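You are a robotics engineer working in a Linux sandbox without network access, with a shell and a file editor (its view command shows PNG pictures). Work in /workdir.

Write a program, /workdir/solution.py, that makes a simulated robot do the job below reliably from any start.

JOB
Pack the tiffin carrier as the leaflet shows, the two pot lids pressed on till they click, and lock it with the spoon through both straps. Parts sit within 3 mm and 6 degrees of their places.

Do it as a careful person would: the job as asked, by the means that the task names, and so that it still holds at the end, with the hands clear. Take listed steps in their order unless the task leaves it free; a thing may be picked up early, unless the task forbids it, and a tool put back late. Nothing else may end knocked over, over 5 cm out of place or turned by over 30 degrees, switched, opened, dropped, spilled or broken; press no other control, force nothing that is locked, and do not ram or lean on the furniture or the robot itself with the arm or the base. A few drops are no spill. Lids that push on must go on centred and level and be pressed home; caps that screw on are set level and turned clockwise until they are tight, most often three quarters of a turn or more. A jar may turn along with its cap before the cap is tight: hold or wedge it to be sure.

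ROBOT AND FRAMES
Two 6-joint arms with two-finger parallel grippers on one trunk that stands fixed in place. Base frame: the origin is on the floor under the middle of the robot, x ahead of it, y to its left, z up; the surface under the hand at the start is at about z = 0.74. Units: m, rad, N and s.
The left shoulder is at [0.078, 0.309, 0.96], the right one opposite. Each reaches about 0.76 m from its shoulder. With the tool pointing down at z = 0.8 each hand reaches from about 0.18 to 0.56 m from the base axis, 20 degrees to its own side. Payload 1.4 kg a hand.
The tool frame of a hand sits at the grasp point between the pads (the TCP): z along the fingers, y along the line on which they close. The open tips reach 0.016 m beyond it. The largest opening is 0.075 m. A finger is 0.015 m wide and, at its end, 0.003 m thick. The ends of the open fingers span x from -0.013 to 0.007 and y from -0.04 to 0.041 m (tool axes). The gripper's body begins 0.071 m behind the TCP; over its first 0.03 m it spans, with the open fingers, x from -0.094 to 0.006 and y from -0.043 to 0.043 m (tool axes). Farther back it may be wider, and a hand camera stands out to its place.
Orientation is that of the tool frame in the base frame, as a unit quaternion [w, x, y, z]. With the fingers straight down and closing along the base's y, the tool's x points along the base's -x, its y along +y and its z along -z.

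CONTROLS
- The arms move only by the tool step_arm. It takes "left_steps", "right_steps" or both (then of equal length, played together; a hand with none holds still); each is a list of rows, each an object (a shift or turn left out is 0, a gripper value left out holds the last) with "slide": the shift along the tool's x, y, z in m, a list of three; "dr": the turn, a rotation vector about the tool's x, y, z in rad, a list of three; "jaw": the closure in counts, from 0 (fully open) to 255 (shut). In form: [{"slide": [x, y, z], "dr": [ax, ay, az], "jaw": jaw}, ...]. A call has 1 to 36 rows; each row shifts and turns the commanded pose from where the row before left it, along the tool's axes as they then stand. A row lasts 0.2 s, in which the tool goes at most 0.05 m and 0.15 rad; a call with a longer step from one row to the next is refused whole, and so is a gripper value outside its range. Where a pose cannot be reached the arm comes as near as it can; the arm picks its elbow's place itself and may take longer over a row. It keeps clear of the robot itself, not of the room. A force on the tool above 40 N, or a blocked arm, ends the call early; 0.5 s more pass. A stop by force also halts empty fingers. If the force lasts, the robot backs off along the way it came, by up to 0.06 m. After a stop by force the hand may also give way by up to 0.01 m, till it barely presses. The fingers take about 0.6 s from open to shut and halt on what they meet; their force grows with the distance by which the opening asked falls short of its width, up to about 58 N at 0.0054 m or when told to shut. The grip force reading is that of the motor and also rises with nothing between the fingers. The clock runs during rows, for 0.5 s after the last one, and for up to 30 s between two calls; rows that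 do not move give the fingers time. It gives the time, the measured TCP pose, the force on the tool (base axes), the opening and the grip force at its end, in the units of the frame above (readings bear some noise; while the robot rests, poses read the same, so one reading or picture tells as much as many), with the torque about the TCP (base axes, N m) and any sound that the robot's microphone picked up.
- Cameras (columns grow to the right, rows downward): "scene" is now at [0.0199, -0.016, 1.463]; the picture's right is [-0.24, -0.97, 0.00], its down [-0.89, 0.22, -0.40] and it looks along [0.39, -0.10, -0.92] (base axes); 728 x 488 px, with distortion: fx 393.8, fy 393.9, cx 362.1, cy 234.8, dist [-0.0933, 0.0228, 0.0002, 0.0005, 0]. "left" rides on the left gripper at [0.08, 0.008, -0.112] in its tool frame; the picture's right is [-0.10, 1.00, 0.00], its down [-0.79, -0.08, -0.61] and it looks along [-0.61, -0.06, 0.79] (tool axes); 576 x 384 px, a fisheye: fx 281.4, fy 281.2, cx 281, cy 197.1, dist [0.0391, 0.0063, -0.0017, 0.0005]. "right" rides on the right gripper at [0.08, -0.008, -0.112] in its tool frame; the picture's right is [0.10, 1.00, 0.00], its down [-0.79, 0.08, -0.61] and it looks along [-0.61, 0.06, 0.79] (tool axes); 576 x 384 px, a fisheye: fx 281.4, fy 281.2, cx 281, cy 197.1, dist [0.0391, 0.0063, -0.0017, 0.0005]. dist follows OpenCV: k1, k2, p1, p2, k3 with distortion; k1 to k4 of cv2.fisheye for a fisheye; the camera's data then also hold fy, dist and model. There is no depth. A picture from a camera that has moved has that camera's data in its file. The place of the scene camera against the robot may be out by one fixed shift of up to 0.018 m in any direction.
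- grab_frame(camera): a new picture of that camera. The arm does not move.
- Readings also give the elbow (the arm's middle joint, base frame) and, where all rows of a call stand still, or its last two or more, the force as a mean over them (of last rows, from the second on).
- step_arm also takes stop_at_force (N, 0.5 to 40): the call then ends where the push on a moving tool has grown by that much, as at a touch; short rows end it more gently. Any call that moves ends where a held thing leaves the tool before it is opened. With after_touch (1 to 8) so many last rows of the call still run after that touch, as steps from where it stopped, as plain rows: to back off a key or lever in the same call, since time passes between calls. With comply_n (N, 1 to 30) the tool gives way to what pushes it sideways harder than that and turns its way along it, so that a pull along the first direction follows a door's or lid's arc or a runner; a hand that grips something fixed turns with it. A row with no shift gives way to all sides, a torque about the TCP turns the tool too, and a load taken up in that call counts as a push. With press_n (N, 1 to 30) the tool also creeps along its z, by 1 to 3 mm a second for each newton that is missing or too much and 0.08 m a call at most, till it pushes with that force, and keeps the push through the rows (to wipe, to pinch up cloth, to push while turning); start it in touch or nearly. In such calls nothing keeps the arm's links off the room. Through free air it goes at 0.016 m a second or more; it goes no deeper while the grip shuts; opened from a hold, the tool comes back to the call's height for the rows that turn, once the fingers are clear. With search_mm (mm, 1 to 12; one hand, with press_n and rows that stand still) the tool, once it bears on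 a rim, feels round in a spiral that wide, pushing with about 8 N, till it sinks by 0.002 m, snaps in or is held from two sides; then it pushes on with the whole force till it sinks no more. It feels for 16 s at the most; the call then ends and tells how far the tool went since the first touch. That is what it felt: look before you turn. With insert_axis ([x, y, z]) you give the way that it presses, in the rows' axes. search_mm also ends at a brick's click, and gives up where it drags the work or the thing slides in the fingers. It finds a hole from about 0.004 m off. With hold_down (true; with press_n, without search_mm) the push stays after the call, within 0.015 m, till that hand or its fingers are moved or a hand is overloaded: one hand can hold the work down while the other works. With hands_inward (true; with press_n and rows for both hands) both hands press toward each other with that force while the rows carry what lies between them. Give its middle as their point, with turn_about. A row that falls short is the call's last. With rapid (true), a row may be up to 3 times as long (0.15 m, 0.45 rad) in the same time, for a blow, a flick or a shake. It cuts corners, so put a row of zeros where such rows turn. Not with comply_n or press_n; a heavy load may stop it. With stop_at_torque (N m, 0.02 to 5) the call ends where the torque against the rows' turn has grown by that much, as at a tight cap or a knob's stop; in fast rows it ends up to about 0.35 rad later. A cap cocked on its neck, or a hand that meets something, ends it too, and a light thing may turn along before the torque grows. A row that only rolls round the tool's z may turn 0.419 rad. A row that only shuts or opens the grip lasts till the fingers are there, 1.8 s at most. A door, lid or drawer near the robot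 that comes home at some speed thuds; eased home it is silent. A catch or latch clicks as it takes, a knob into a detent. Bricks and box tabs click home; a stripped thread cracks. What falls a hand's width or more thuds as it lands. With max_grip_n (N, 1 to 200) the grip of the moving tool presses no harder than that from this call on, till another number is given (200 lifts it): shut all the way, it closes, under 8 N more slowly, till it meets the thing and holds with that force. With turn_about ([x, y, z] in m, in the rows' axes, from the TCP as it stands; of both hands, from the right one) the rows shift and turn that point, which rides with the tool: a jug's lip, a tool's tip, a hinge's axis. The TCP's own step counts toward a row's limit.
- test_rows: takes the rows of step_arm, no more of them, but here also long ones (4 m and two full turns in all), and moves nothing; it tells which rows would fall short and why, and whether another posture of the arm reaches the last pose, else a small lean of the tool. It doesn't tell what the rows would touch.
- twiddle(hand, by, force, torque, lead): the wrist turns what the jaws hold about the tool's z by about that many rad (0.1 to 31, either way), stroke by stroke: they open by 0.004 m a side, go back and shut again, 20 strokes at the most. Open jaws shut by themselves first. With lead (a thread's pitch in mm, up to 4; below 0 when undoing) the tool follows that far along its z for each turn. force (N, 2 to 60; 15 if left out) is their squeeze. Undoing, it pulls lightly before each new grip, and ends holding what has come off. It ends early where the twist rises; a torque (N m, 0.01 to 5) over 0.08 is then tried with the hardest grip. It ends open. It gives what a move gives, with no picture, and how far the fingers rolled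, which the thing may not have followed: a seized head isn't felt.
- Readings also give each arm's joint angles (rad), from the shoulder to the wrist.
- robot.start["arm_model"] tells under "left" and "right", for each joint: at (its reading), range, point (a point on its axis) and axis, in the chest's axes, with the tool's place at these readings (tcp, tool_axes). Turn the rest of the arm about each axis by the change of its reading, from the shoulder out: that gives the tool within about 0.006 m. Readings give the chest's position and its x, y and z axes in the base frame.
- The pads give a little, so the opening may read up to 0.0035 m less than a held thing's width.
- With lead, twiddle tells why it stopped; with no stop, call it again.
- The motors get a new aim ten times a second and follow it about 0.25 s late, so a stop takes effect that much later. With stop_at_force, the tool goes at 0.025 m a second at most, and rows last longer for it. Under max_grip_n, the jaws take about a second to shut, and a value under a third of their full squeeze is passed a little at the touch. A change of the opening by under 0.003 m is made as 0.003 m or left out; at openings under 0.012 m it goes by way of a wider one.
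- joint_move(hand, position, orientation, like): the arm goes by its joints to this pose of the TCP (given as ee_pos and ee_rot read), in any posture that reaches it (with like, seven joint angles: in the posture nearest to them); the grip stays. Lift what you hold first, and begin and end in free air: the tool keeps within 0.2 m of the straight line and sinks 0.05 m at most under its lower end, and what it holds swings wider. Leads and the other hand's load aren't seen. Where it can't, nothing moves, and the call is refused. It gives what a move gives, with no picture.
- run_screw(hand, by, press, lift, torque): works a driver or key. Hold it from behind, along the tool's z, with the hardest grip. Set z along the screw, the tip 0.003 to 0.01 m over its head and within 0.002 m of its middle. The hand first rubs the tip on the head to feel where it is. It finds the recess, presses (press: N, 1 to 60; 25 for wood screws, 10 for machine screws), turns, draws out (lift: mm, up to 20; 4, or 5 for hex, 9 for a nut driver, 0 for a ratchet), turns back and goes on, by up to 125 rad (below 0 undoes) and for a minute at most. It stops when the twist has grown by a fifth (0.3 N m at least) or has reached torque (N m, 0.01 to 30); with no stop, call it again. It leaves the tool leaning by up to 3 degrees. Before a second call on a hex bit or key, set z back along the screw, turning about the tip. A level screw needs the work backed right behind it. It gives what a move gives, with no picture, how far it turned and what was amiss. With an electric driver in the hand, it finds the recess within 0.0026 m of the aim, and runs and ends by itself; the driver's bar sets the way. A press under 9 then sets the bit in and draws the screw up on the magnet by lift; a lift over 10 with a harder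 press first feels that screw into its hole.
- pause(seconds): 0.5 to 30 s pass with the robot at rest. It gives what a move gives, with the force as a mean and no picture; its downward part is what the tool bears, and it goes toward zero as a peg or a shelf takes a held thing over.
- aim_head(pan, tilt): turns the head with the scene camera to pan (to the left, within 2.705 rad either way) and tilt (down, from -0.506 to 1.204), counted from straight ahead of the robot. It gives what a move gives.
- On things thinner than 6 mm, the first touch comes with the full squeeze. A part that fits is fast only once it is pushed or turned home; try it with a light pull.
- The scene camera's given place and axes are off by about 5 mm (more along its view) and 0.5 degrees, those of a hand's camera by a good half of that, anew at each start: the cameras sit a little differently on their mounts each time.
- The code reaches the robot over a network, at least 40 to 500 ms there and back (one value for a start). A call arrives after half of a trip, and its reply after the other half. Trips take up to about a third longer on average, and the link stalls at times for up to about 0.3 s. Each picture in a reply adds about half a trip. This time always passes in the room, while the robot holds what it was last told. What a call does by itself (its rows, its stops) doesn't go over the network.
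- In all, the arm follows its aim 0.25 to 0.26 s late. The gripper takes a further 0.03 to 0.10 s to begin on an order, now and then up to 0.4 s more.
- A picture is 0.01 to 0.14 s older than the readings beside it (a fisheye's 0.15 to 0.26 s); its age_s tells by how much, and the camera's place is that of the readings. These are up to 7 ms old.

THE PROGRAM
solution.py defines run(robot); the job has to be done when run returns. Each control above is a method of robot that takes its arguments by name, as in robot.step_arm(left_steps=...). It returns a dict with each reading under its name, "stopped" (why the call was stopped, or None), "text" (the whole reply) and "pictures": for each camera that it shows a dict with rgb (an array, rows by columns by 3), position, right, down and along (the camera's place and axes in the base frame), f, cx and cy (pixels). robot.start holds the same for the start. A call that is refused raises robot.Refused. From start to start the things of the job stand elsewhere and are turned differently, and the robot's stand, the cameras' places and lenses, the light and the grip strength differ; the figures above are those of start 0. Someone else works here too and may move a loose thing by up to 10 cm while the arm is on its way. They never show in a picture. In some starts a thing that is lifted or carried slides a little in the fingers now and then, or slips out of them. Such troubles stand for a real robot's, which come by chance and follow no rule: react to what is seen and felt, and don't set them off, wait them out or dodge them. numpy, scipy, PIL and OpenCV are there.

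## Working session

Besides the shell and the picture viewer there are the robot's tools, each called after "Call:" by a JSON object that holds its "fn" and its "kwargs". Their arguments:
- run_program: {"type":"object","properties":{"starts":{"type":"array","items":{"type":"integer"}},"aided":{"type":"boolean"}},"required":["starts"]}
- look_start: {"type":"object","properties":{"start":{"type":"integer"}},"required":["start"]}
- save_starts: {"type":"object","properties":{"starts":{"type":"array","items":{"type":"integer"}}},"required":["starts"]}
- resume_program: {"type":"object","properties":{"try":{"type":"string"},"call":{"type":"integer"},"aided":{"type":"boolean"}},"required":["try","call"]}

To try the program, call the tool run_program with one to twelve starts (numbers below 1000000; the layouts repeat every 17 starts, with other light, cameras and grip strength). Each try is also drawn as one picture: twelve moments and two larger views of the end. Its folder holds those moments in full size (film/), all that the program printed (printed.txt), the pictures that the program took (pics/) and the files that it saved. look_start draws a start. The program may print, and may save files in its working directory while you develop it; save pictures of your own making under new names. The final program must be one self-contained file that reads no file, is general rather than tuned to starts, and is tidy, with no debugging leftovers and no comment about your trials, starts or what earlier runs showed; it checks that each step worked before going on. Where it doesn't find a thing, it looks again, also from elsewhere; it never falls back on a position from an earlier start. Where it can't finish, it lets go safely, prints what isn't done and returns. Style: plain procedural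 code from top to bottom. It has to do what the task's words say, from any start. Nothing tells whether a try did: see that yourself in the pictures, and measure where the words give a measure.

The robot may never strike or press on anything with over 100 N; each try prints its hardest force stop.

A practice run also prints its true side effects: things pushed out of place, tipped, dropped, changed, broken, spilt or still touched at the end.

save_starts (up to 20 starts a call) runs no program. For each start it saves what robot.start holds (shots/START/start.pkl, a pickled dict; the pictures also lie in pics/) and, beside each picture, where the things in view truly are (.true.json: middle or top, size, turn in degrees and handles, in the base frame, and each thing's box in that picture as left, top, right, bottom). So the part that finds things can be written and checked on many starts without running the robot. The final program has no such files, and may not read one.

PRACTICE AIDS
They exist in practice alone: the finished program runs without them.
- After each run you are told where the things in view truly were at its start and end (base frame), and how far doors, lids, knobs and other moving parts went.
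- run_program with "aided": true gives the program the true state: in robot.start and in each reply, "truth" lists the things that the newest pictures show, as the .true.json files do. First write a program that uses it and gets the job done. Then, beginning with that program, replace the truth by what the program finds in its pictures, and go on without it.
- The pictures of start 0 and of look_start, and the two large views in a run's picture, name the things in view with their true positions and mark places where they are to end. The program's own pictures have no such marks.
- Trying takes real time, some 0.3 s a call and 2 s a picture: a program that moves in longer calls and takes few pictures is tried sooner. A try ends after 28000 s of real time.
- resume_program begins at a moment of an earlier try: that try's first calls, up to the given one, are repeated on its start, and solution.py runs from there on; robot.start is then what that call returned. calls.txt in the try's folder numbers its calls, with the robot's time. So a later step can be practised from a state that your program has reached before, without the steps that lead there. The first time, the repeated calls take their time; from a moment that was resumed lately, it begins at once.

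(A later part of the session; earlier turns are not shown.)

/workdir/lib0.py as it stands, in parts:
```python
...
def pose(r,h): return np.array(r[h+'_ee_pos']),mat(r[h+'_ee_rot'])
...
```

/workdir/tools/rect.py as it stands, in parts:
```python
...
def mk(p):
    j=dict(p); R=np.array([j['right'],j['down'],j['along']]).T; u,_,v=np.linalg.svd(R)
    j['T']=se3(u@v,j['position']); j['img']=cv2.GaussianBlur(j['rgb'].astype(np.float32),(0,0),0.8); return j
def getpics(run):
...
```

View /workdir/view/a.png

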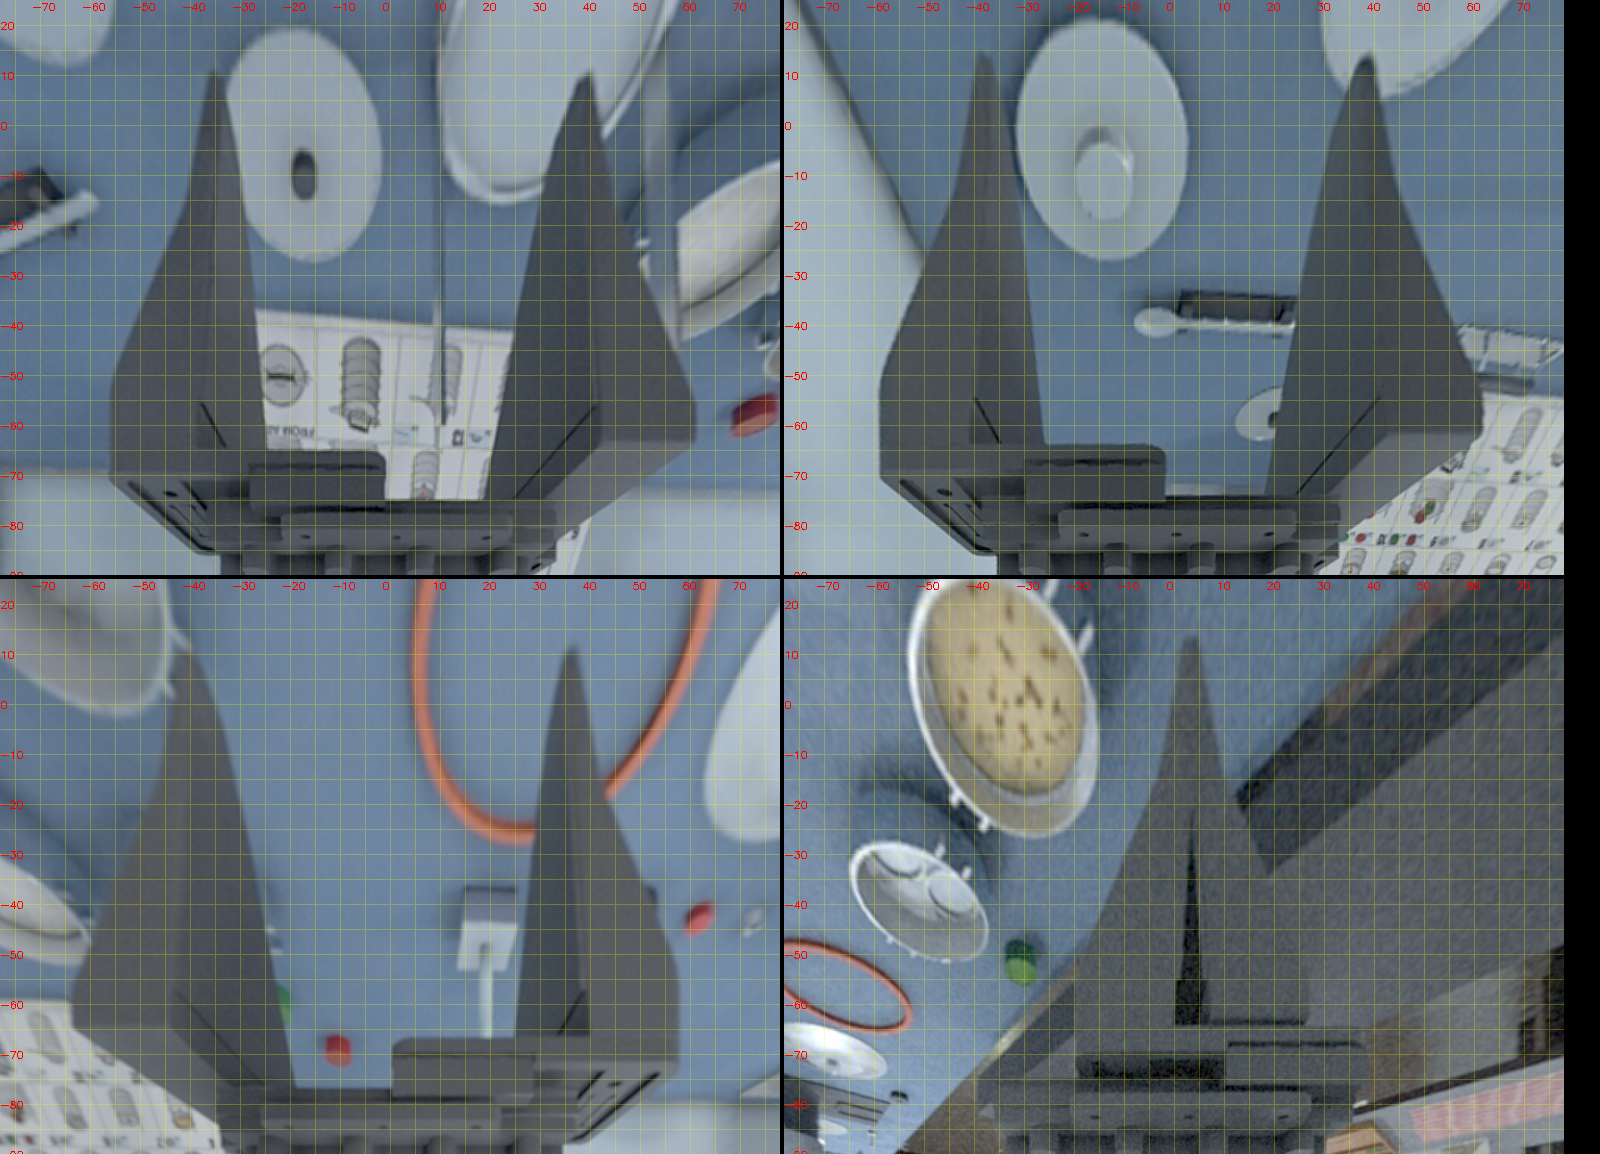

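```bash
cd /workdir/src; cat > p1_math.py <<'E'
"""Pack a tiffin carrier with two soft arms.

The leaflet's order: frame, rice tier, inner lid, curry tier, inner lid, chapati tier, inner lid,
empty tier, two pots, their lids, top lid, handle, spoon.

One Kalman filter holds the pose of every part and the errors of the arms and cameras; each picture
updates it by fitting the parts' outlines. Grasps and paths are searched against a model of the
hands. Poses are 4x4 matrices in metres; the shapes of parts and hands are given in millimetres.
"""
import itertools

import cv2
import numpy as np
from scipy.spatial import ConvexHull
from scipy.spatial.transform import Rotation

MM = 0.001
DEG = np.pi / 180
TABLE = 0.74
SIDE = {'left': 1, 'right': -1}
OTHER = {'left': 'right', 'right': 'left'}
rng = np.random.default_rng(0)


class Trouble(Exception):
    """A step that did not work out."""


# ---------------------------------------------------------------- poses

def shift(x=0.0, y=0.0, z=0.0):
    x, y, z = np.broadcast_arrays(x, y, z)
    T = np.zeros(x.shape + (4, 4)) + np.eye(4)
    T[..., 0, 3], T[..., 1, 3], T[..., 2, 3] = x, y, z
    return T


def turn(axis, angle):
    i, j = {'x': (1, 2), 'y': (2, 0), 'z': (0, 1)}[axis]
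    T = np.zeros(np.shape(angle) + (4, 4)) + np.eye(4)
    T[..., i, i] = T[..., j, j] = np.cos(angle)
    T[..., j, i] = np.sin(angle)
    T[..., i, j] = -np.sin(angle)
    return T


def inverse(T):
    out = np.zeros_like(T)
    out[..., :3, :3] = np.swapaxes(T[..., :3, :3], -1, -2)
    out[..., :3, 3] = -(out[..., :3, :3] @ T[..., :3, 3:])[..., 0]
    out[..., 3, 3] = 1
    return out


def apply(T, points):
    return points @ np.swapaxes(T[..., :3, :3], -1, -2) + T[..., None, :3, 3]


def to_pose(six):
    T = shift(*six[:3])
    T[:3, :3] = cv2.Rodrigues(np.array(six[3:], float))[0]
    return T


def to_six(T):
    return np.concatenate([T[..., :3, 3], Rotation.from_matrix(T[..., :3, :3]).as_rotvec()], -1)


def adjoint(T):
    """Carries a small motion (shift, turn) from the axes of T to the axes that T is given in."""
    A = np.zeros((6, 6))
    A[:3, :3] = A[3:, 3:] = T[:3, :3]
    A[:3, 3:] = np.cross(T[:3, 3], T[:3, :3].T).T
    return A


def heading(T):
    return np.arctan2(T[..., 1, 0], T[..., 0, 0])


def tilt(T):
    return np.arccos(np.clip(T[..., 2, 2], -1, 1))


def upright(T):
    return shift(*T[:3, 3]) @ turn('z', heading(T))


def wrap(angle, period=2 * np.pi):
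    return (angle + period / 2) % period - period / 2


def unit(v):
    return v / (np.linalg.norm(v, axis=-1, keepdims=True) + 1e-12)


def grid(*axes):
    return [g.ravel() for g in np.meshgrid(*axes, indexing='ij')]


# ---------------------------------------------------------------- the arms' geometry

DOWN = np.diag([-1.0, 1.0, -1.0, 1.0])
SHOULDER = {hand: shift(0.06, 0.3 * side, 0.96) for hand, side in SIDE.items()}
UPPER, FORE, CRANK, WRIST = 0.264, np.hypot(0.245, 0.06), np.arctan2(0.06, 0.245), 0.074
TOOL = shift(-0.044, 0, -0.1663) @ DOWN
MOUNT = {'left': to_pose([0.08, 0.008, -0.112, -0.4967, -0.5478, 1.6014]),
         'right': to_pose([0.08, -0.008, -0.112, -0.5337, -0.4841, 1.4151])}
LOWEST = np.array([-2.0, -1.2, CRANK + 0.1, -1.535, 0.035, -2.059])
HIGHEST = np.array([2.0, 2.05, 3.05, 1.535, 3.106, 2.059])
LINK_MASSES = [(1, 1.3, (0, 0, 0.132)), (2, 1.0, (0.13, 0, 0.05)), (3, 0.45, (0, 0, -0.05)),
               (4, 0.35, (0, 0, -0.03)), (5, 0.75, (-0.02, 0, -0.08))]


def links(hand, q):
    """The frames of the six joints and of the tool, for one or many sets of joint angles."""
    side, square = SIDE[hand], np.pi / 2
    q = np.moveaxis(q, -1, 0)
    steps = [SHOULDER[hand] @ turn('z', -side * q[0]),
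             shift(0.02) @ turn('y', q[1]),
             shift(z=UPPER) @ turn('y', q[2] - square),
             shift(0.245, 0, 0.06) @ turn('y', q[3] - square),
             shift(z=-WRIST) @ turn('x', side * (q[4] - square)),
             turn('z', side * q[5]), TOOL]
    return list(itertools.accumulate(steps, np.matmul))


def joint_twists(hand, frames):
    """The motion (shift at the origin, turn) that each joint gives the tool, one row a joint."""
    signs = np.array([-SIDE[hand], 1, 1, 1, SIDE[hand], SIDE[hand]])[:, None]
    axes = signs * np.stack([F[..., :3, i] for F, i in zip(frames, (2, 1, 1, 1, 0, 2))], -2)
    points = np.stack([F[..., :3, 3] for F in frames[:6]], -2)
    return np.concatenate([np.cross(points, axes), axes], -1)


def torques(twists, point, force):
    wrench = np.concatenate([np.broadcast_to(force, point.shape), np.cross(point, force)], -1)
    return (twists @ wrench[..., None])[..., 0]


def own_weight(frames, twists):
    total = 0
    for link, mass, middle in LINK_MASSES:
        point = apply(frames[link], np.array([middle]))[..., 0, :]
        total = total + torques(twists, point, (0, 0, -9.81 * mass)) * (np.arange(6) <= link)
    return total


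def joints_for(hand, T):
    """Joint angles that give the tool's pose; out of reach, the elbow is left straight."""
    side = SIDE[hand]
    wrist = inverse(SHOULDER[hand]) @ T @ inverse(TOOL)
    swing = np.arctan2(wrist[..., 1, 3], wrist[..., 0, 3])
    local = turn('z', -swing) @ wrist
    along = -local[..., :3, 2]
    aside = np.arcsin(np.clip(along[..., 1], -1, 1))
    pitch = np.arctan2(along[..., 0], along[..., 2]) % (2 * np.pi)
    out = local[..., 0, 3] - 0.02 - WRIST * np.sin(pitch)
    up = local[..., 2, 3] - WRIST * np.cos(pitch)
    bend = np.arccos(np.clip((out ** 2 + up ** 2 - UPPER ** 2 - FORE ** 2) / (2 * UPPER * FORE), -1, 1))
    lift = np.arctan2(out, up) - np.arctan2(FORE * np.sin(bend), UPPER + FORE * np.cos(bend))
    roll = heading(turn('x', -aside) @ turn('y', np.pi - pitch) @ local)
    return np.stack([-side * swing, lift, bend + CRANK, pitch - lift - bend - CRANK,
                     np.pi / 2 + side * aside, side * roll], -1)


def joint_room(q):
    return np.minimum(q - LOWEST, HIGHEST - q).min(-1)


def pointing(yaw, lean):
    """The tool leaning from straight down toward the heading yaw, its closing line level."""
    return turn('z', yaw) @ turn('y', -lean) @ DOWN


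E
cat > p2_models.py <<'E'
# ---------------------------------------------------------------- shapes
# An outline is a list of edge samples, one row each: place, tangent, normal of the face that it
# bounds, the way out of that face, the colour (r, g, b) by which the face exceeds what lies beyond
# it (zeros: unknown), whether it shows only as a silhouette, and whether it has to be there.

STEEL, DARK, ANY = (1, 0, 0), (-0.45, -0.55, -0.7), (0, 0, 0)
RED, GREEN = (0.6, -0.55, -0.55), (-0.2, 0.5, -0.85)
UP = np.array([0.0, 0.0, 1.0])


def edge(place, tangent, face, outward, colour, silhouette=False, needed=True):
    columns = [np.broadcast_to(c, place.shape) for c in (place * MM, tangent, face, outward, colour)]
    return np.hstack(columns + [np.tile([silhouette, needed], (len(place), 1))])


def spokes(count):
    angle = (np.arange(count) + 0.5) * 2 * np.pi / count
    return np.c_[np.cos(angle), np.sin(angle), 0 * angle]


def circle_edge(radius, z, colour, y=0, hole=False, **flags):
    out = spokes(int(np.clip(1.4 * radius, 20, 80)))
    return edge(out * radius + (0, y, z), np.cross(UP, out), UP, -out if hole else out, colour, **flags)


def foot_edge(radius, z, colour, **flags):
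    out = spokes(int(np.clip(1.4 * radius, 20, 80)))
    return edge(out * radius + (0, 0, z), np.cross(UP, out), out, -UP, colour, **flags)


def flank_edges(radius, heights, colour, **flags):
    """The two sides of an upright cylinder, wherever it is seen from."""
    out = np.repeat(spokes(36), len(heights), 0)
    place = out * radius + np.tile(heights, 36)[:, None] * UP
    before, after = apply(turn('z', -5 * DEG), out), apply(turn('z', 5 * DEG), out)
    return np.vstack([edge(place, UP, a, b, colour, True, **flags) for a, b in ((before, after), (after, before))])


def line_edge(start, end, count, face, outward, colour, **flags):
    start, end = np.array(start, float), np.array(end, float)
    place = start + (np.arange(count)[:, None] + 0.5) / count * (end - start)
    return edge(place, unit(end - start), face, unit(np.array(outward, float)), colour, **flags)


def polygon_edges(corners, z, colour, gap, **flags):
    """A level face: corners counter-clockwise for its outline, clockwise for a hole in it."""
    parts = []
    for a, b in zip(corners, corners[1:]):
        count = max(1, round(np.hypot(b[0] - a[0], b[1] - a[1]) / gap))
        parts.append(line_edge((*a, z), (*b, z), count, UP, (b[1] - a[1], a[0] - b[0], 0), colour, **flags))
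    return np.vstack(parts)


def moved(edges, T):
    out = edges.copy()
    out[:, :3] = apply(T, edges[:, :3])
    out[:, 3:12] = (edges[:, 3:12].reshape(-1, 3) @ T[:3, :3].T).reshape(-1, 9)
    return out


def both_ends(edges):
    return np.vstack([edges, moved(edges, turn('z', np.pi))])


def both_sides(edges):
    return np.vstack([edges, moved(edges, np.diag([1.0, -1.0, 1.0, 1.0]))])


def ring_points(radius, heights, gap=9):
    out = spokes(max(8, int(2 * np.pi * radius / gap)))
    return np.vstack([out * radius + (0, 0, z) for z in heights]) * MM


def block_points(xs, ys, zs):
    return np.column_stack(grid(xs, ys, zs)) * MM


def tier_shape(empty):
    lug = polygon_edges([(57.5, 9.8), (66, 9.8), (66, 12.2), (57.5, 12.2)], 47, STEEL, 3, needed=False)
    edges = [circle_edge(56.5, 51, STEEL), both_ends(both_sides(lug)),
             flank_edges(56.5, (12, 20, 28, 36, 44), ANY, needed=False)]
    if empty:
        edges += [both_ends(circle_edge(23.3, 11, STEEL, y=26.5, needed=False)),
                  both_ends(circle_edge(21.5, 11, STEEL, y=26.5, hole=True, needed=False))]
    return dict(edges=edges, walls=[(55.5, 2, 50)], discs=[(55.5, 3 if empty else 30)], radius=67, height=51,
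                points=[ring_points(56.5, (51, 28)), block_points((-65, 65), (-11, 11), (47,))],
                mass=0.15 if empty else 0.3, period=np.pi)


def frame_shape():
    strap = []
    for x, face in ((62, (1, 0, 0)), (59, (-1, 0, 0))):
        side = line_edge((x, 8, 15), (x, 8, 218), 24, face, (0, 1, 0), ANY, silhouette=True, needed=False)
        flat = line_edge((x, 8, 15), (x, 8, 218), 24, (0, 1, 0), face, ANY, silhouette=True, needed=False)
        bevel = line_edge((x, 8, 220), (x, 2.5, 228), 3, face, (0, 0.82, 0.57), ANY, silhouette=True, needed=False)
        strap += [both_ends(both_sides(part)) for part in (side, flat, bevel)]
    heights = np.r_[np.arange(12, 222, 11), 225]
    return dict(edges=[circle_edge(62, 3, STEEL)] + strap, discs=[(56, 8)], radius=62, height=228,
                boxes=[((59.3, -7.5, 3), (61.7, 7.5, 221)), ((-61.7, -7.5, 3), (-59.3, 7.5, 221))],
                points=[ring_points(60, (6,)), block_points((-60.5, 60.5), (-8, 8), heights)],
                mass=0.25, period=np.pi)


def inner_lid_shape():
    return dict(edges=[circle_edge(51.5, 2, STEEL), circle_edge(8, 15, DARK, silhouette=True),
                       flank_edges(8, (5, 8.5, 12), DARK), foot_edge(8, 2, DARK)],
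                walls=[(7.3, 2, 14.5)], discs=[(51, 1.5), (7.3, 14.5)], radius=52, height=15,
                points=[ring_points(50, (2,), 20), ring_points(8, (15,))], mass=0.04)


def top_lid_shape():
    return dict(edges=[circle_edge(56.5, 9, STEEL), circle_edge(19.5, 21, ANY, needed=False),
                       flank_edges(19.5, (13, 17), ANY, needed=False)],
                walls=[(18.8, 9, 20.5)], discs=[(56, 8), (18.8, 20.5)], radius=57, height=21,
                points=[ring_points(56, (9,), 15), ring_points(19.5, (21,))], mass=0.08)


def cup_shape(radius, height, colour, mass):
    return dict(edges=[circle_edge(radius, height, colour, silhouette=True),
                       flank_edges(radius, np.linspace(2, height - 2, height // 4 + 1), colour),
                       foot_edge(radius, 0, colour, needed=False)],
                walls=[(radius - 0.7, 0.5, height - 0.5)], discs=[(radius - 0.7, height - 0.5)],
                radius=radius, height=height, points=[ring_points(radius, (height,), 7), block_points([0], [0], [height])],
                mass=mass)


def handle_shape():
    lying = shift(z=42 * MM) @ turn('y', np.pi / 2)
    plate = polygon_edges([(0, -15), (69, -15), (69, 15), (0, 15)], 3, STEEL, 5)
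    slot = polygon_edges([(57.7, -9), (57.7, 9), (63.2, 9), (63.2, -9), (57.7, -9)], 3, STEEL, 5, needed=False)
    return dict(edges=[both_ends(plate), both_ends(slot),
                       moved(flank_edges(7, np.linspace(-30, 30, 9), DARK, needed=False), lying),
                       both_ends(moved(circle_edge(7, 35, DARK, needed=False), lying))],
                boxes=[((-68, -14, 0), (68, 14, 2.3)), ((-34, -5, 37), (34, 5, 47))], radius=71, height=49,
                points=[block_points(np.linspace(-69, 69, 11), (-15, 15), (3,)),
                        block_points(np.linspace(-35, 35, 7), (-5, 5), (47,))], mass=0.08, period=np.pi)


def spoon_shape():
    angle = np.linspace(-160, 160, 25) * DEG
    bowl = list(zip(71.5 + 21 * np.cos(angle), 14 * np.sin(angle)))
    shaft = [(50, 4), (-85, 4), (-92.5, 2), (-92.5, -2), (-85, -4), (50, -4)]
    return dict(edges=[polygon_edges(bowl, 6, STEEL, 5), polygon_edges(shaft, 6, STEEL, 4)],
                boxes=[((-90, -3, 4), (55, 3, 5.3)), ((57, -9, 3), (86, 9, 5.3))], radius=93, height=6,
                points=[block_points(np.linspace(-92, 92, 15), (0,), (6,)), block_points((71,), (-14, 14), (6,))],
                mass=0.025, period=2 * np.pi)


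def finger_edges(hand):
    """The outline of the open fingers, as the hand's own camera sees it."""
    parts = []
    for side, (outer, back) in FINGER_OUTLINE.items():
        sign, heights = side * SIDE[hand], (13, 0, -15, -30, -45)
        for i in range(4):
            z0, z1 = heights[i], heights[i + 1]
            parts.append(line_edge((6, sign * outer[i], z0), (6, sign * outer[i + 1], z1), 4,
                                   (1, 0, 0), (0, sign, 0), DARK))
            parts.append(line_edge((back[i], sign * 37.5, z0), (back[i + 1], sign * 37.5, z1), 4,
                                   (0, -sign, 0), (-1, 0, 1), DARK))
    return parts


FINGER_OUTLINE = {1: ((40, 42.5, 46, 52, 57.5), (-8, -20, -34, -52, -75)),
                  -1: ((40, 42.5, 46, 52, 57.5), (-8, -20, -34, -52, -75))}
TIERS = ('rice tier', 'curry tier', 'chapati tier', 'empty tier')
INNER_LIDS = ('inner lid 1', 'inner lid 2', 'inner lid 3')
SHAPES = {'frame': frame_shape(), 'top lid': top_lid_shape(), 'handle': handle_shape(), 'spoon': spoon_shape(),
          'red pot': cup_shape(20, 26, RED, 0.035), 'green pot': cup_shape(20, 26, GREEN, 0.035),
          'red lid': cup_shape(23, 11, RED, 0.006), 'green lid': cup_shape(23, 11, GREEN, 0.006),
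          **{name: tier_shape(name == 'empty tier') for name in TIERS},
          **{name: inner_lid_shape() for name in INNER_LIDS}}


def convex(corners):
    """A convex piece: its bounding planes, and points along its edges."""
    corners = np.array(corners, float)
    planes = np.unique(ConvexHull(corners).equations.round(6), axis=0)
    between = np.array([a + (b - a) * f for a, b in itertools.combinations(corners, 2) for f in (0.33, 0.67)])
    return dict(planes=planes, corners=corners, outline=np.vstack([corners, between]))


def finger_pieces(side):
    sections = [(16, -6, 3), (0, -20, 5.5), (-15, -34, 10), (-30, -53, 17), (-45, -92, 24), (-68, -96, 29)]
    return [convex([(x * MM, side * y * MM, z * MM) for z, back, thick in pair for x in (back, 7) for y in (0, thick)])
            for pair in zip(sections, sections[1:])]


FINGERS = {side: finger_pieces(side) for side in (1, -1)}
PALM = convex(block_points((-96, 7), (-43, 43), (-84, -60)))


def hand_pieces(width):
    """The convex pieces of a gripper, each with its shift along the closing line."""
    return [(PALM, 0.0)] + [(piece, side * width / 2) for side in FINGERS for piece in FINGERS[side]]


def arm_rods(hand, frames):
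    """The rest of an arm as rods with round ends: their starts, their ends and their radii."""
    eye = 8 * SIDE[hand]
    rods = [(1, (0, 0, 0), (0, 0, 264), 45), (2, (0, 0, 0), (40, 0, 55), 45), (2, (40, 0, 55), (245, 0, 60), 38),
            (3, (0, 0, 0), (62, 0, -74), 36), (3, (45, 0, -74), (68, 0, -74), 41),
            (6, (-44, 0, -90), (-44, 0, -180), 30), (6, (-82, 0, -88), (-60, 0, -88), 19),
            (6, (-15, 0, -118), (80, eye, -118), 5), (6, (87, eye, -118), (88, eye, -118), 18)]
    ends = np.stack([apply(frames[link], np.array([a, b]) * MM) for link, a, b, _ in rods], -3)
    return ends[..., 0, :], ends[..., 1, :], np.array([rod[3] for rod in rods]) * MM


E
cat > p3_filter.py <<'E'
# ---------------------------------------------------------------- what is known, and how well
# The filter's state: for each arm the error of its base, its joints' offsets, their bending under
# weight, their present play and the error of its camera's mount; the scene camera's error; and
# for each part a correction of its pose on whatever carries it (table, hand or frame).

BLOCKS = [(hand, item) for hand in SIDE for item in ('base', 'offset', 'bend', 'play', 'mount')] + ['scene', *SHAPES]
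AT = {key: slice(6 * i, 6 * i + 6) for i, key in enumerate(BLOCKS)}
SIZE = 6 * len(BLOCKS)
BENDING = np.array([0, 0.1, 0.2, 1, 1, 1])
PLAY = np.array([3, 2, 2, 3.5, 4, 4]) * 1e-3
belief, arms, things = {}, {}, {}


def spread(sideways, up, tilt_deg, yaw_deg):
    return np.array([sideways * MM, sideways * MM, up * MM, tilt_deg * DEG, tilt_deg * DEG, yaw_deg * DEG])


def forget(key, sigma):
    belief['x'][AT[key]] = 0
    belief['P'][AT[key], :] = belief['P'][:, AT[key]] = 0
    doubt(key, sigma)


def doubt(key, sigma):
    belief['P'][AT[key], AT[key]] += np.diag(np.ones(6) * np.square(sigma))


def begin_belief():
    belief.update(x=np.zeros(SIZE), P=np.zeros((SIZE, SIZE)))
    things.clear()
    for hand in SIDE:
        doubt((hand, 'base'), spread(7, 5, 1.2, 1.2))
        doubt((hand, 'offset'), np.array([15, 20, 20, 35, 35, 35]) * 1e-3)
        doubt((hand, 'bend'), 0.012)
        belief['x'][AT[hand, 'bend']] = 0.01
        doubt((hand, 'play'), PLAY)
        doubt((hand, 'mount'), spread(3, 3, 0.35, 0.35))
    doubt('scene', spread(11, 13, 0.6, 0.6))


def loosen_play(hand, travel):
    """Joints that have moved may now lie anywhere in their play."""
    at, keep = AT[hand, 'play'], np.exp(-np.abs(travel) / 0.03)
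    belief['x'][at] *= keep
    belief['P'][at, :] *= keep[:, None]
    belief['P'][:, at] *= keep
    doubt((hand, 'play'), PLAY * np.sqrt(1.02 - keep ** 2))


def set_thing(name, carrier, T, sigma):
    """Enters a part at the pose T on its carrier: 'table', a hand, or another part."""
    things[name] = dict(carrier=carrier, pose=T)
    forget(name, sigma)


def base_error(hand):
    return SHOULDER[hand] @ to_pose(belief['x'][AT[hand, 'base']]) @ inverse(SHOULDER[hand])


def load_torques(hand, frames, twists):
    """The joint torques of what the hand carries and of the push that it exerts."""
    point = apply(frames[6], arms[hand]['load_at'][None])[..., 0, :]
    return torques(twists, point, arms[hand]['load'])


def joint_errors(hand, q):
    """True minus read joint angles, and the torques that bend the joints."""
    frames = links(hand, q)
    twists = joint_twists(hand, frames)
    bending = BENDING * (own_weight(frames, twists) + load_torques(hand, frames, twists))
    x = belief['x']
    return x[AT[hand, 'offset']] + x[AT[hand, 'play']] + x[AT[hand, 'bend']] * bending, bending


def readings_for(hand, T):
    """The joint readings at which the tool truly has the pose T."""
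    q = joints_for(hand, inverse(base_error(hand)) @ T)
    return q - joint_errors(hand, q)[0]


def true_links(hand, q):
    base = base_error(hand)
    return [base @ F for F in links(hand, q + joint_errors(hand, q)[0])]


def located(name):
    """The pose of a hand, a part or the table, and how it moves with the filter's state."""
    J = np.zeros((6, SIZE))
    if name == 'table':
        return shift(z=TABLE), J
    if name in SIDE:
        frames = true_links(name, arms[name]['q'])
        twists = joint_twists(name, frames).T
        J[:, AT[name, 'base']] = adjoint(SHOULDER[name])
        J[:, AT[name, 'offset']] = J[:, AT[name, 'play']] = twists
        J[:, AT[name, 'bend']] = twists * joint_errors(name, arms[name]['q'])[1]
        return frames[6], J
    return carried(located(things[name]['carrier']), things[name]['pose'], name)


def carried(carrier, pose, key):
    T = carrier[0] @ pose @ to_pose(belief['x'][AT[key]])
    J = carrier[1].copy()
    J[:, AT[key]] += adjoint(T)
    return T, J


def pose_of(name):
    return located(name)[0]


def relative(name, reference):
    return inverse(pose_of(reference)) @ pose_of(name)


def uncertainty(name, reference):
    """Standard deviations of a part's pose against another, in the part's own axes."""
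    T, J = located(name)
    J = adjoint(inverse(T)) @ (J - located(reference)[1])
    return np.sqrt(np.abs(np.diag(J @ belief['P'] @ J.T)))


# ---------------------------------------------------------------- pictures

def prepare(picture, camera):
    picture = dict(picture, camera=camera)
    picture['image'] = cv2.GaussianBlur(picture['rgb'].astype(np.float32), (0, 0), 0.8)
    picture['given'] = shift(*picture['position'])
    axes = np.column_stack([picture['right'], picture['down'], picture['along']])
    picture['given'][:3, :3] = Rotation.from_matrix(axes).as_matrix()
    return picture


def camera_located(picture):
    if picture['camera'] == 'scene':
        return carried((np.eye(4), np.zeros((6, SIZE))), picture['given'], 'scene')
    hand = picture['camera']
    return carried(located(hand), MOUNT[hand], (hand, 'mount'))


def project(picture, X):
    k = picture['dist']
    if picture['model'] == 'fisheye':
        r = np.hypot(X[..., 0], X[..., 1]) + 1e-12
        t = np.arctan2(r, X[..., 2])
        scale = t * np.polyval([k[3], k[2], k[1], k[0], 1], np.minimum(t * t, 2.5)) / r
        x, y = X[..., 0] * scale, X[..., 1] * scale
    else:
        a, b = np.moveaxis(X[..., :2] / np.maximum(X[..., 2:], 1e-3), -1, 0)
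        r2 = a * a + b * b
        scale = np.polyval([k[4], k[1], k[0], 1], r2)
        x = a * scale + 2 * k[2] * a * b + k[3] * (r2 + 2 * a * a)
        y = b * scale + k[2] * (r2 + 2 * b * b) + 2 * k[3] * a * b
    return np.stack([picture['f'] * x + picture['cx'], picture['fy'] * y + picture['cy']], -1)


def sample(image, uv):
    return cv2.remap(image, np.clip(uv, -9, 9999).astype(np.float32), None, cv2.INTER_LINEAR)


def open_view(picture):
    """Pixels that show the room: inside the lens's circle and clear of the camera's own hand."""
    rows, columns = picture['rgb'].shape[:2]
    clear = np.zeros((rows, columns), np.uint8)
    clear[3:-3, 3:-3] = 1
    hand = picture['camera']
    if hand in SIDE:
        v, u = np.indices(clear.shape)
        clear[np.hypot(u - picture['cx'], v - picture['cy']) > 1.06 * picture['f']] = 0
        if picture.get('fingers'):
            return clear
        eye = inverse(MOUNT[hand] @ to_pose(belief['x'][AT[hand, 'mount']]))
        for piece, aside in hand_pieces(arms[hand]['width']):
            uv = project(picture, apply(eye @ shift(y=aside), piece['outline']))
            cv2.fillConvexPoly(clear, cv2.convexHull(uv.round().astype(np.int32)), 0)
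    return cv2.erode(clear, np.ones((5, 5), np.uint8))


def crosses_convex(planes, start, ends):
    """Which of the lines from start to the ends pass through a convex piece."""
    a, b = planes[:, :3] @ start + planes[:, 3], ends @ planes[:, :3].T + planes[:, 3]
    at = a / (a - b + 1e-12)
    enters = np.where(a > 0, np.where(b > 0, 2, at), 0).max(1)
    leaves = np.where((a <= 0) & (b > 0), at, 1).min(1)
    return enters < leaves


def crosses_shape(shape, start, ends):
    start, ends = start / MM, ends / MM
    way, hit = ends - start, np.zeros(len(ends), bool)
    for radius, z in shape.get('discs', ()):
        t = (z - start[2]) / (way[:, 2] + 1e-9)
        hit |= (t > 0) & (t < 1) & (np.linalg.norm(start[:2] + t[:, None] * way[:, :2], axis=1) < radius)
    for radius, low, high in shape.get('walls', ()):
        a, b = (way[:, :2] ** 2).sum(1) + 1e-9, way[:, :2] @ start[:2]
        root = b * b - a * (start[:2] @ start[:2] - radius ** 2)
        for t in (-b + np.sqrt(np.abs(root)) * np.array([[-1], [1]])) / a:
            z = start[2] + t * way[:, 2]
            hit |= (root > 0) & (t > 0) & (t < 1) & (z > low) & (z < high)
    for low, high in shape.get('boxes', ()):
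        hit |= crosses_convex(np.c_[np.vstack([-np.eye(3), np.eye(3)]), np.r_[low, np.negative(high)]], start, ends)
    return hit


def rod_distance(points, starts, ends):
    """Distances from points (..., n, 3) to rods (..., m, 3), as (..., n, m)."""
    way = (ends - starts)[..., None, :, :]
    to = points[..., :, None, :] - starts[..., None, :, :]
    t = np.clip((to * way).sum(-1) / ((way * way).sum(-1) + 1e-12), 0, 1)
    return np.linalg.norm(to - t[..., None] * way, axis=-1)


def blockers(camera):
    """Everything that can stand in a camera's view, with its present pose."""
    parts = [(SHAPES[name], inverse(pose_of(name))) for name in things]
    hands = [(hand, true_links(hand, arms[hand]['q'])) for hand in SIDE if hand != camera]
    return parts, hands


def hidden(points, eye, in_view):
    ends = points + unit(eye - points) * 1.5 * MM
    hit = np.zeros(len(points), bool)
    middle = points.mean(0, keepdims=True)
    extent = np.linalg.norm(points - middle, axis=1).max()
    for shape, back in in_view[0]:
        local = apply(back, np.vstack([eye, middle]))
        if rod_distance(UP[None] * shape['height'] * MM / 2, local[:1], local[1:]) < extent + 0.14:
            hit |= crosses_shape(shape, local[0], apply(back, ends))
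    for hand, frames in in_view[1]:
        for piece, aside in hand_pieces(arms[hand]['width']):
            back = inverse(frames[6] @ shift(y=aside))
            hit |= crosses_convex(piece['planes'] - (0, 0, 0, 2 * MM), apply(back, eye[None])[0], apply(back, ends))
        starts, stops, radii = arm_rods(hand, frames)
        balls = (starts + np.linspace(0, 1, 8)[:, None, None] * (stops - starts)).reshape(-1, 3)
        hit |= (rod_distance(balls, eye[None], ends) < np.tile(radii, 8)[:, None] + 3 * MM).any(0)
    return hit


def facing(edges, T):
    """The edge samples that a camera can see on a lone part whose pose in it is T."""
    view = unit(inverse(T)[:3, 3] - edges[:, :3])
    return ((edges[:, 6:9] * view).sum(1) > 0) & ((edges[:, 15] == 0) | ((edges[:, 9:12] * view).sum(1) <= 0))


def in_picture(picture, edges, T):
    """Pixels and outward normals of edge samples, and their shift by a small motion of the part."""
    X = apply(T, edges[:, :3])
    uv = project(picture, X)
    slope = np.stack([project(picture, X + 1e-5 * axis) - uv for axis in np.eye(3)], -1) / 1e-5
    tangent, outward = [(slope @ (edges[:, i:i + 3] @ T[:3, :3].T)[..., None])[..., 0] for i in (3, 9)]
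    normal = unit(tangent[:, ::-1] * (1, -1))
    normal *= np.where((normal * outward).sum(1) < 0, -1, 1)[:, None]
    along = (normal[:, None] @ slope)[:, 0]
    return uv, normal, np.hstack([along, np.cross(X, along)]), slope


def visible_edges(picture, edges, T, eye, in_view):
    edges = edges[facing(edges, T)]
    X = apply(T, edges[:, :3])
    edges = edges[(X[:, 2] > 0.02) & (sample(picture['clear'], project(picture, X)[None])[0] > 0)] if len(X) else edges
    if len(edges) and in_view:
        edges = edges[~hidden(apply(eye @ T, edges[:, :3]), eye[:3, 3], in_view)]
    return edges


def contrast(picture, edges, uv, normal, half):
    """The step in colour across each edge sample, at the pixels uv (samples, places, 2)."""
    step = sample(picture['image'], uv - half * normal[:, None]) - sample(picture['image'], uv + half * normal[:, None])
    colour = edges[:, None, 12:15]
    return np.where(colour.any(-1), (step * colour).sum(-1), np.linalg.norm(step, axis=-1) * 0.7)


def best_shifts(picture, edges, uv, normal, scatter):
    """The few shifts in the picture, within the expected scatter, that suit an outline best."""
    reach = np.clip(3.5 * np.sqrt(np.diag(scatter)), 2, 50)
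    stride = 1.0 if reach.max() < 15 else 1.5
    us, vs = [np.arange(-int(r / stride), int(r / stride) + 1) * stride for r in reach]
    shifts = np.column_stack(grid(us, vs))
    few = slice(None, None, len(edges) // 70 + 1)
    steps = contrast(picture, edges[few], uv[few, None] + shifts, normal[few], 1.5)
    weight = np.where(edges[few, 16], 1, 0.4)
    score = weight @ np.tanh(steps / 20) / weight.sum()
    score -= 0.01 * ((shifts @ np.linalg.inv(scatter + np.eye(2))) * shifts).sum(1)
    score = score.reshape(len(us), len(vs)).astype(np.float32)
    peaks = np.flatnonzero(score >= cv2.dilate(score, np.ones((5, 5), np.uint8)))
    return shifts[peaks[np.argsort(-score.ravel()[peaks])[:3]]]


def edge_offsets(picture, edges, uv, normal, reach):
    """How far along its normal each sample's edge is found, and how clearly (0 to 1)."""
    offsets = np.arange(-reach - 0.5, reach + 0.6, 0.5)
    steps = contrast(picture, edges, uv[:, None] + normal[:, None] * offsets[:, None], normal, 0.6)
    middle = steps[:, 1:-1]
    peaks = np.where((middle >= steps[:, :-2]) & (middle >= steps[:, 2:]), middle, 0)
    best = np.argmax(np.sqrt(np.maximum(peaks, 0)) * np.exp(-0.7 * (offsets[1:-1] / reach) ** 2), 1)
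    rows = np.arange(len(edges))
    a, b, c = steps[rows, best], steps[rows, best + 1], steps[rows, best + 2]
    place = offsets[best + 1] + 0.5 * np.clip(0.5 * (a - c) / (a - 2 * b + c - 1e-9), -0.5, 0.5)
    return place, np.clip((peaks[rows, best] - 2.5) / 4, 0, 1)


def fit_outline(picture, edges, T, prior, motion, reaches):
    """Refines the small motion that lays an outline on its edges; prior is its covariance."""
    for reach in reaches:
        uv, normal, J, _ = in_picture(picture, edges, to_pose(motion) @ T)
        offset, clarity = edge_offsets(picture, edges, uv, normal, reach)
        # blur widens or shifts a whole outline a little: three nuisance terms allow for that
        nuisance = np.c_[0.3 * np.ones(len(uv)), 0.12 * normal]
        A, wanted, residual = np.hstack([J, nuisance]), offset + J @ motion, offset
        covariance = np.eye(9)
        covariance[:6, :6] = prior
        for scale in (0.6 * reach, 0.35 * reach, 0.3 * reach):
            weight = clarity / (1 + (residual / scale) ** 2) ** 2 / 0.45 ** 2
            H, b = A.T @ (A * weight[:, None]), A.T @ (weight * wanted)
            pull = np.linalg.solve(np.eye(9) + H @ covariance, b)
            residual = wanted - A @ covariance @ pull
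        motion = (covariance @ pull)[:6]
    through = H[:6, 6:] @ np.linalg.inv(H[6:, 6:] + np.eye(3))
    found = clarity * (np.abs(residual) < 0.8)
    needed = edges[:, 16] if edges[:, 16].sum() >= 10 else np.ones(len(edges))
    return dict(motion=motion, H=H[:6, :6] - through @ H[6:, :6], pull=pull[:6], surprise=pull[:6] @ motion,
                found=found.sum(), share=found @ needed / needed.sum(), edges=edges, residual=residual, hits=found)


def match(picture, edges, where, in_view):
    """Looks for an outline near where the filter expects it; None if too little of it is in view."""
    eye, eye_slope = camera_located(picture)
    T = inverse(eye) @ where[0]
    J = adjoint(inverse(eye)) @ (where[1] - eye_slope)
    prior = J @ belief['P'] @ J.T
    seen = visible_edges(picture, edges, T, eye, in_view)
    if len(seen) < 14:
        return None
    uv, normal, normal_slope, slope = in_picture(picture, seen, T)
    X = apply(T, seen[:, :3])
    drift = np.concatenate([slope, np.cross(X[:, None], slope)], -1).mean(0)
    scatter = drift @ prior @ drift.T
    wobble = np.sqrt(((normal_slope @ prior) * normal_slope).sum(1).max())
    starts, reaches = [np.zeros(6)], (2.5, 2, 1.5)
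    if wobble > 1.0:
        gain = prior @ drift.T @ np.linalg.inv(scatter + 0.1 * np.eye(2))
        starts += [gain @ step for step in best_shifts(picture, seen, uv, normal, scatter)]
        reaches = (6, 4, 3, 2) if wobble > 3 else (3, 2)
    fits = [fit_outline(picture, seen, T, prior, start, reaches) for start in starts]
    fit = max(fits, key=lambda f: f['found'] * (1 - 0.005 * f['surprise']))
    if wobble > 1.0:
        seen = visible_edges(picture, edges, to_pose(fit['motion']) @ T, eye, None)
        seen = seen[~hidden(apply(eye @ T, seen[:, :3]), eye[:3, 3], in_view)] if len(seen) and in_view else seen
        if len(seen) < 14:
            return None
        fit = fit_outline(picture, seen, T, prior, fit['motion'], (2, 1.5))
    return dict(fit, J=J, prior=prior, pose=to_pose(fit['motion']) @ T)


def absorb(fit):
    spill = belief['P'] @ fit['J'].T
    belief['x'] += spill @ fit['pull']
    P = belief['P'] - spill @ np.linalg.solve(np.eye(6) + fit['H'] @ fit['prior'], fit['H']) @ spill.T
    belief['P'] = (P + P.T) / 2


def convincing(fit):
    return fit is not None and fit['share'] > 0.55 and fit['found'] > 12 and fit['surprise'] < 30


def study(picture):
    """Updates the filter from a picture; tells for each part in view whether it was found."""
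    picture['clear'] = open_view(picture)
    eye = camera_located(picture)[0]

    def prominence(name):
        X = apply(inverse(eye) @ pose_of(name), np.zeros((1, 3)))[0]
        return min(SHAPES[name]['radius'], 57) / np.linalg.norm(X) / (1 + 500 * uncertainty(name, 'table')[2])

    verdict, in_view = {}, blockers(picture['camera'])
    for name in sorted(things, key=prominence, reverse=True):
        fit = match(picture, np.vstack(SHAPES[name]['edges']), located(name), in_view)
        if fit is not None:
            verdict[name] = dict(fit, good=convincing(fit))
            if verdict[name]['good']:
                absorb(fit)
                in_view = blockers(picture['camera']) if fit['surprise'] > 1 else in_view
    return verdict


def study_fingers(picture):
    """Finds how a camera sits on its hand, from the outline of the open fingers."""
    hand = picture['camera']
    picture['clear'] = open_view(dict(picture, fingers=True))
    fit = match(picture, np.vstack(finger_edges(hand)), located(hand), None)
    if convincing(fit):
        absorb(fit)
    return fit


E
cd ..; cat > build.sh <<'E'
#!/bin/sh
cd /workdir; cat src/p[0-9]*.py > core.py
E
chmod +x build.sh; ./build.sh; python - <<'E'
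import core as c, numpy as np, lib0
q=np.array([[0.2,0.3,1.4,0.8,1.2,0.5],[-0.5,0.1,2.0,0.3,1.9,-1.5]])
for h in c.SIDE:
    T=c.links(h,q)[6]; print(abs(c.joints_for(h,T)-q).max(), lib0.ik(h,T[0,:3,3],T[0,:3,:3]))
E
```

```text
1.3322676295501878e-15 [0.2 0.3 1.4 0.8 1.2 0.5]
1.3322676295501878e-15 [0.2 0.3 1.4 0.8 1.2 0.5]
```

Call:
{"fn": "save_starts", "kwargs": {"starts": [17,18,19,20,21,22,23,24,25,26,27,28,29,30,31,32,33,34,35,36]}}

```text
shots/17: start.pkl, pics/000_scene.true.json, pics/000_right.true.json, pics/000_left.true.json
shots/18: start.pkl, pics/000_scene.true.json, pics/000_right.true.json, pics/000_left.true.json
shots/19: start.pkl, pics/000_scene.true.json, pics/000_right.true.json, pics/000_left.true.json
shots/20: start.pkl, pics/000_scene.true.json, pics/000_right.true.json, pics/000_left.true.json
shots/21: start.pkl, pics/000_scene.true.json, pics/000_right.true.json, pics/000_left.true.json
shots/22: start.pkl, pics/000_scene.true.json, pics/000_right.true.json, pics/000_left.true.json
shots/23: start.pkl, pics/000_scene.true.json, pics/000_right.true.json, pics/000_left.true.json
shots/24: start.pkl, pics/000_scene.true.json, pics/000_right.true.json, pics/000_left.true.json
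shots/25: start.pkl, pics/000_scene.true.json, pics/000_right.true.json, pics/000_left.true.json
shots/26: start.pkl, pics/000_scene.true.json, pics/000_right.true.json, pics/000_left.true.json
shots/27: start.pkl, pics/000_scene.true.json, pics/000_right.true.json, pics/000_left.true.json
shots/28: start.pkl, pics/000_scene.true.json, pics/000_right.true.json, pics/000_left.true.json
shots/29: start.pkl, pics/000_scene.true.json, pics/000_right.true.json, pics/000_left.true.json
shots/30: start.pkl, pics/000_scene.true.json, pics/000_right.true.json, pics/000_left.true.json
shots/31: start.pkl, pics/000_scene.true.json, pics/000_right.true.json, pics/000_left.true.json
shots/32: start.pkl, pics/000_scene.true.json, pics/000_right.true.json, pics/000_left.true.json
shots/33: start.pkl, pics/000_scene.true.json, pics/000_right.true.json, pics/000_left.true.json
shots/34: start.pkl, pics/000_scene.true.json, pics/000_right.true.json, pics/000_left.true.json
shots/35: start.pkl, pics/000_scene.true.json, pics/000_right.true.json, pics/000_left.true.json
shots/36: start.pkl, pics/000_scene.true.json, pics/000_right.true.json, pics/000_left.true.json
```

Call:
{"fn": "save_starts", "kwargs": {"starts": [37,38,39,40,41,42,43,44,45,46,47,48,49,50]}}

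```text
shots/37: start.pkl, pics/000_scene.true.json, pics/000_right.true.json, pics/000_left.true.json
shots/38: start.pkl, pics/000_scene.true.json, pics/000_right.true.json, pics/000_left.true.json
shots/39: start.pkl, pics/000_scene.true.json, pics/000_right.true.json, pics/000_left.true.json
shots/40: start.pkl, pics/000_scene.true.json, pics/000_right.true.json, pics/000_left.true.json
shots/41: start.pkl, pics/000_scene.true.json, pics/000_right.true.json, pics/000_left.true.json
shots/42: start.pkl, pics/000_scene.true.json, pics/000_right.true.json, pics/000_left.true.json
shots/43: start.pkl, pics/000_scene.true.json, pics/000_right.true.json, pics/000_left.true.json
shots/44: start.pkl, pics/000_scene.true.json, pics/000_right.true.json, pics/000_left.true.json
shots/45: start.pkl, pics/000_scene.true.json, pics/000_right.true.json, pics/000_left.true.json
shots/46: start.pkl, pics/000_scene.true.json, pics/000_right.true.json, pics/000_left.true.json
shots/47: start.pkl, pics/000_scene.true.json, pics/000_right.true.json, pics/000_left.true.json
shots/48: start.pkl, pics/000_scene.true.json, pics/000_right.true.json, pics/000_left.true.json
shots/49: start.pkl, pics/000_scene.true.json, pics/000_right.true.json, pics/000_left.true.json
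shots/50: start.pkl, pics/000_scene.true.json, pics/000_right.true.json, pics/000_left.true.json
```

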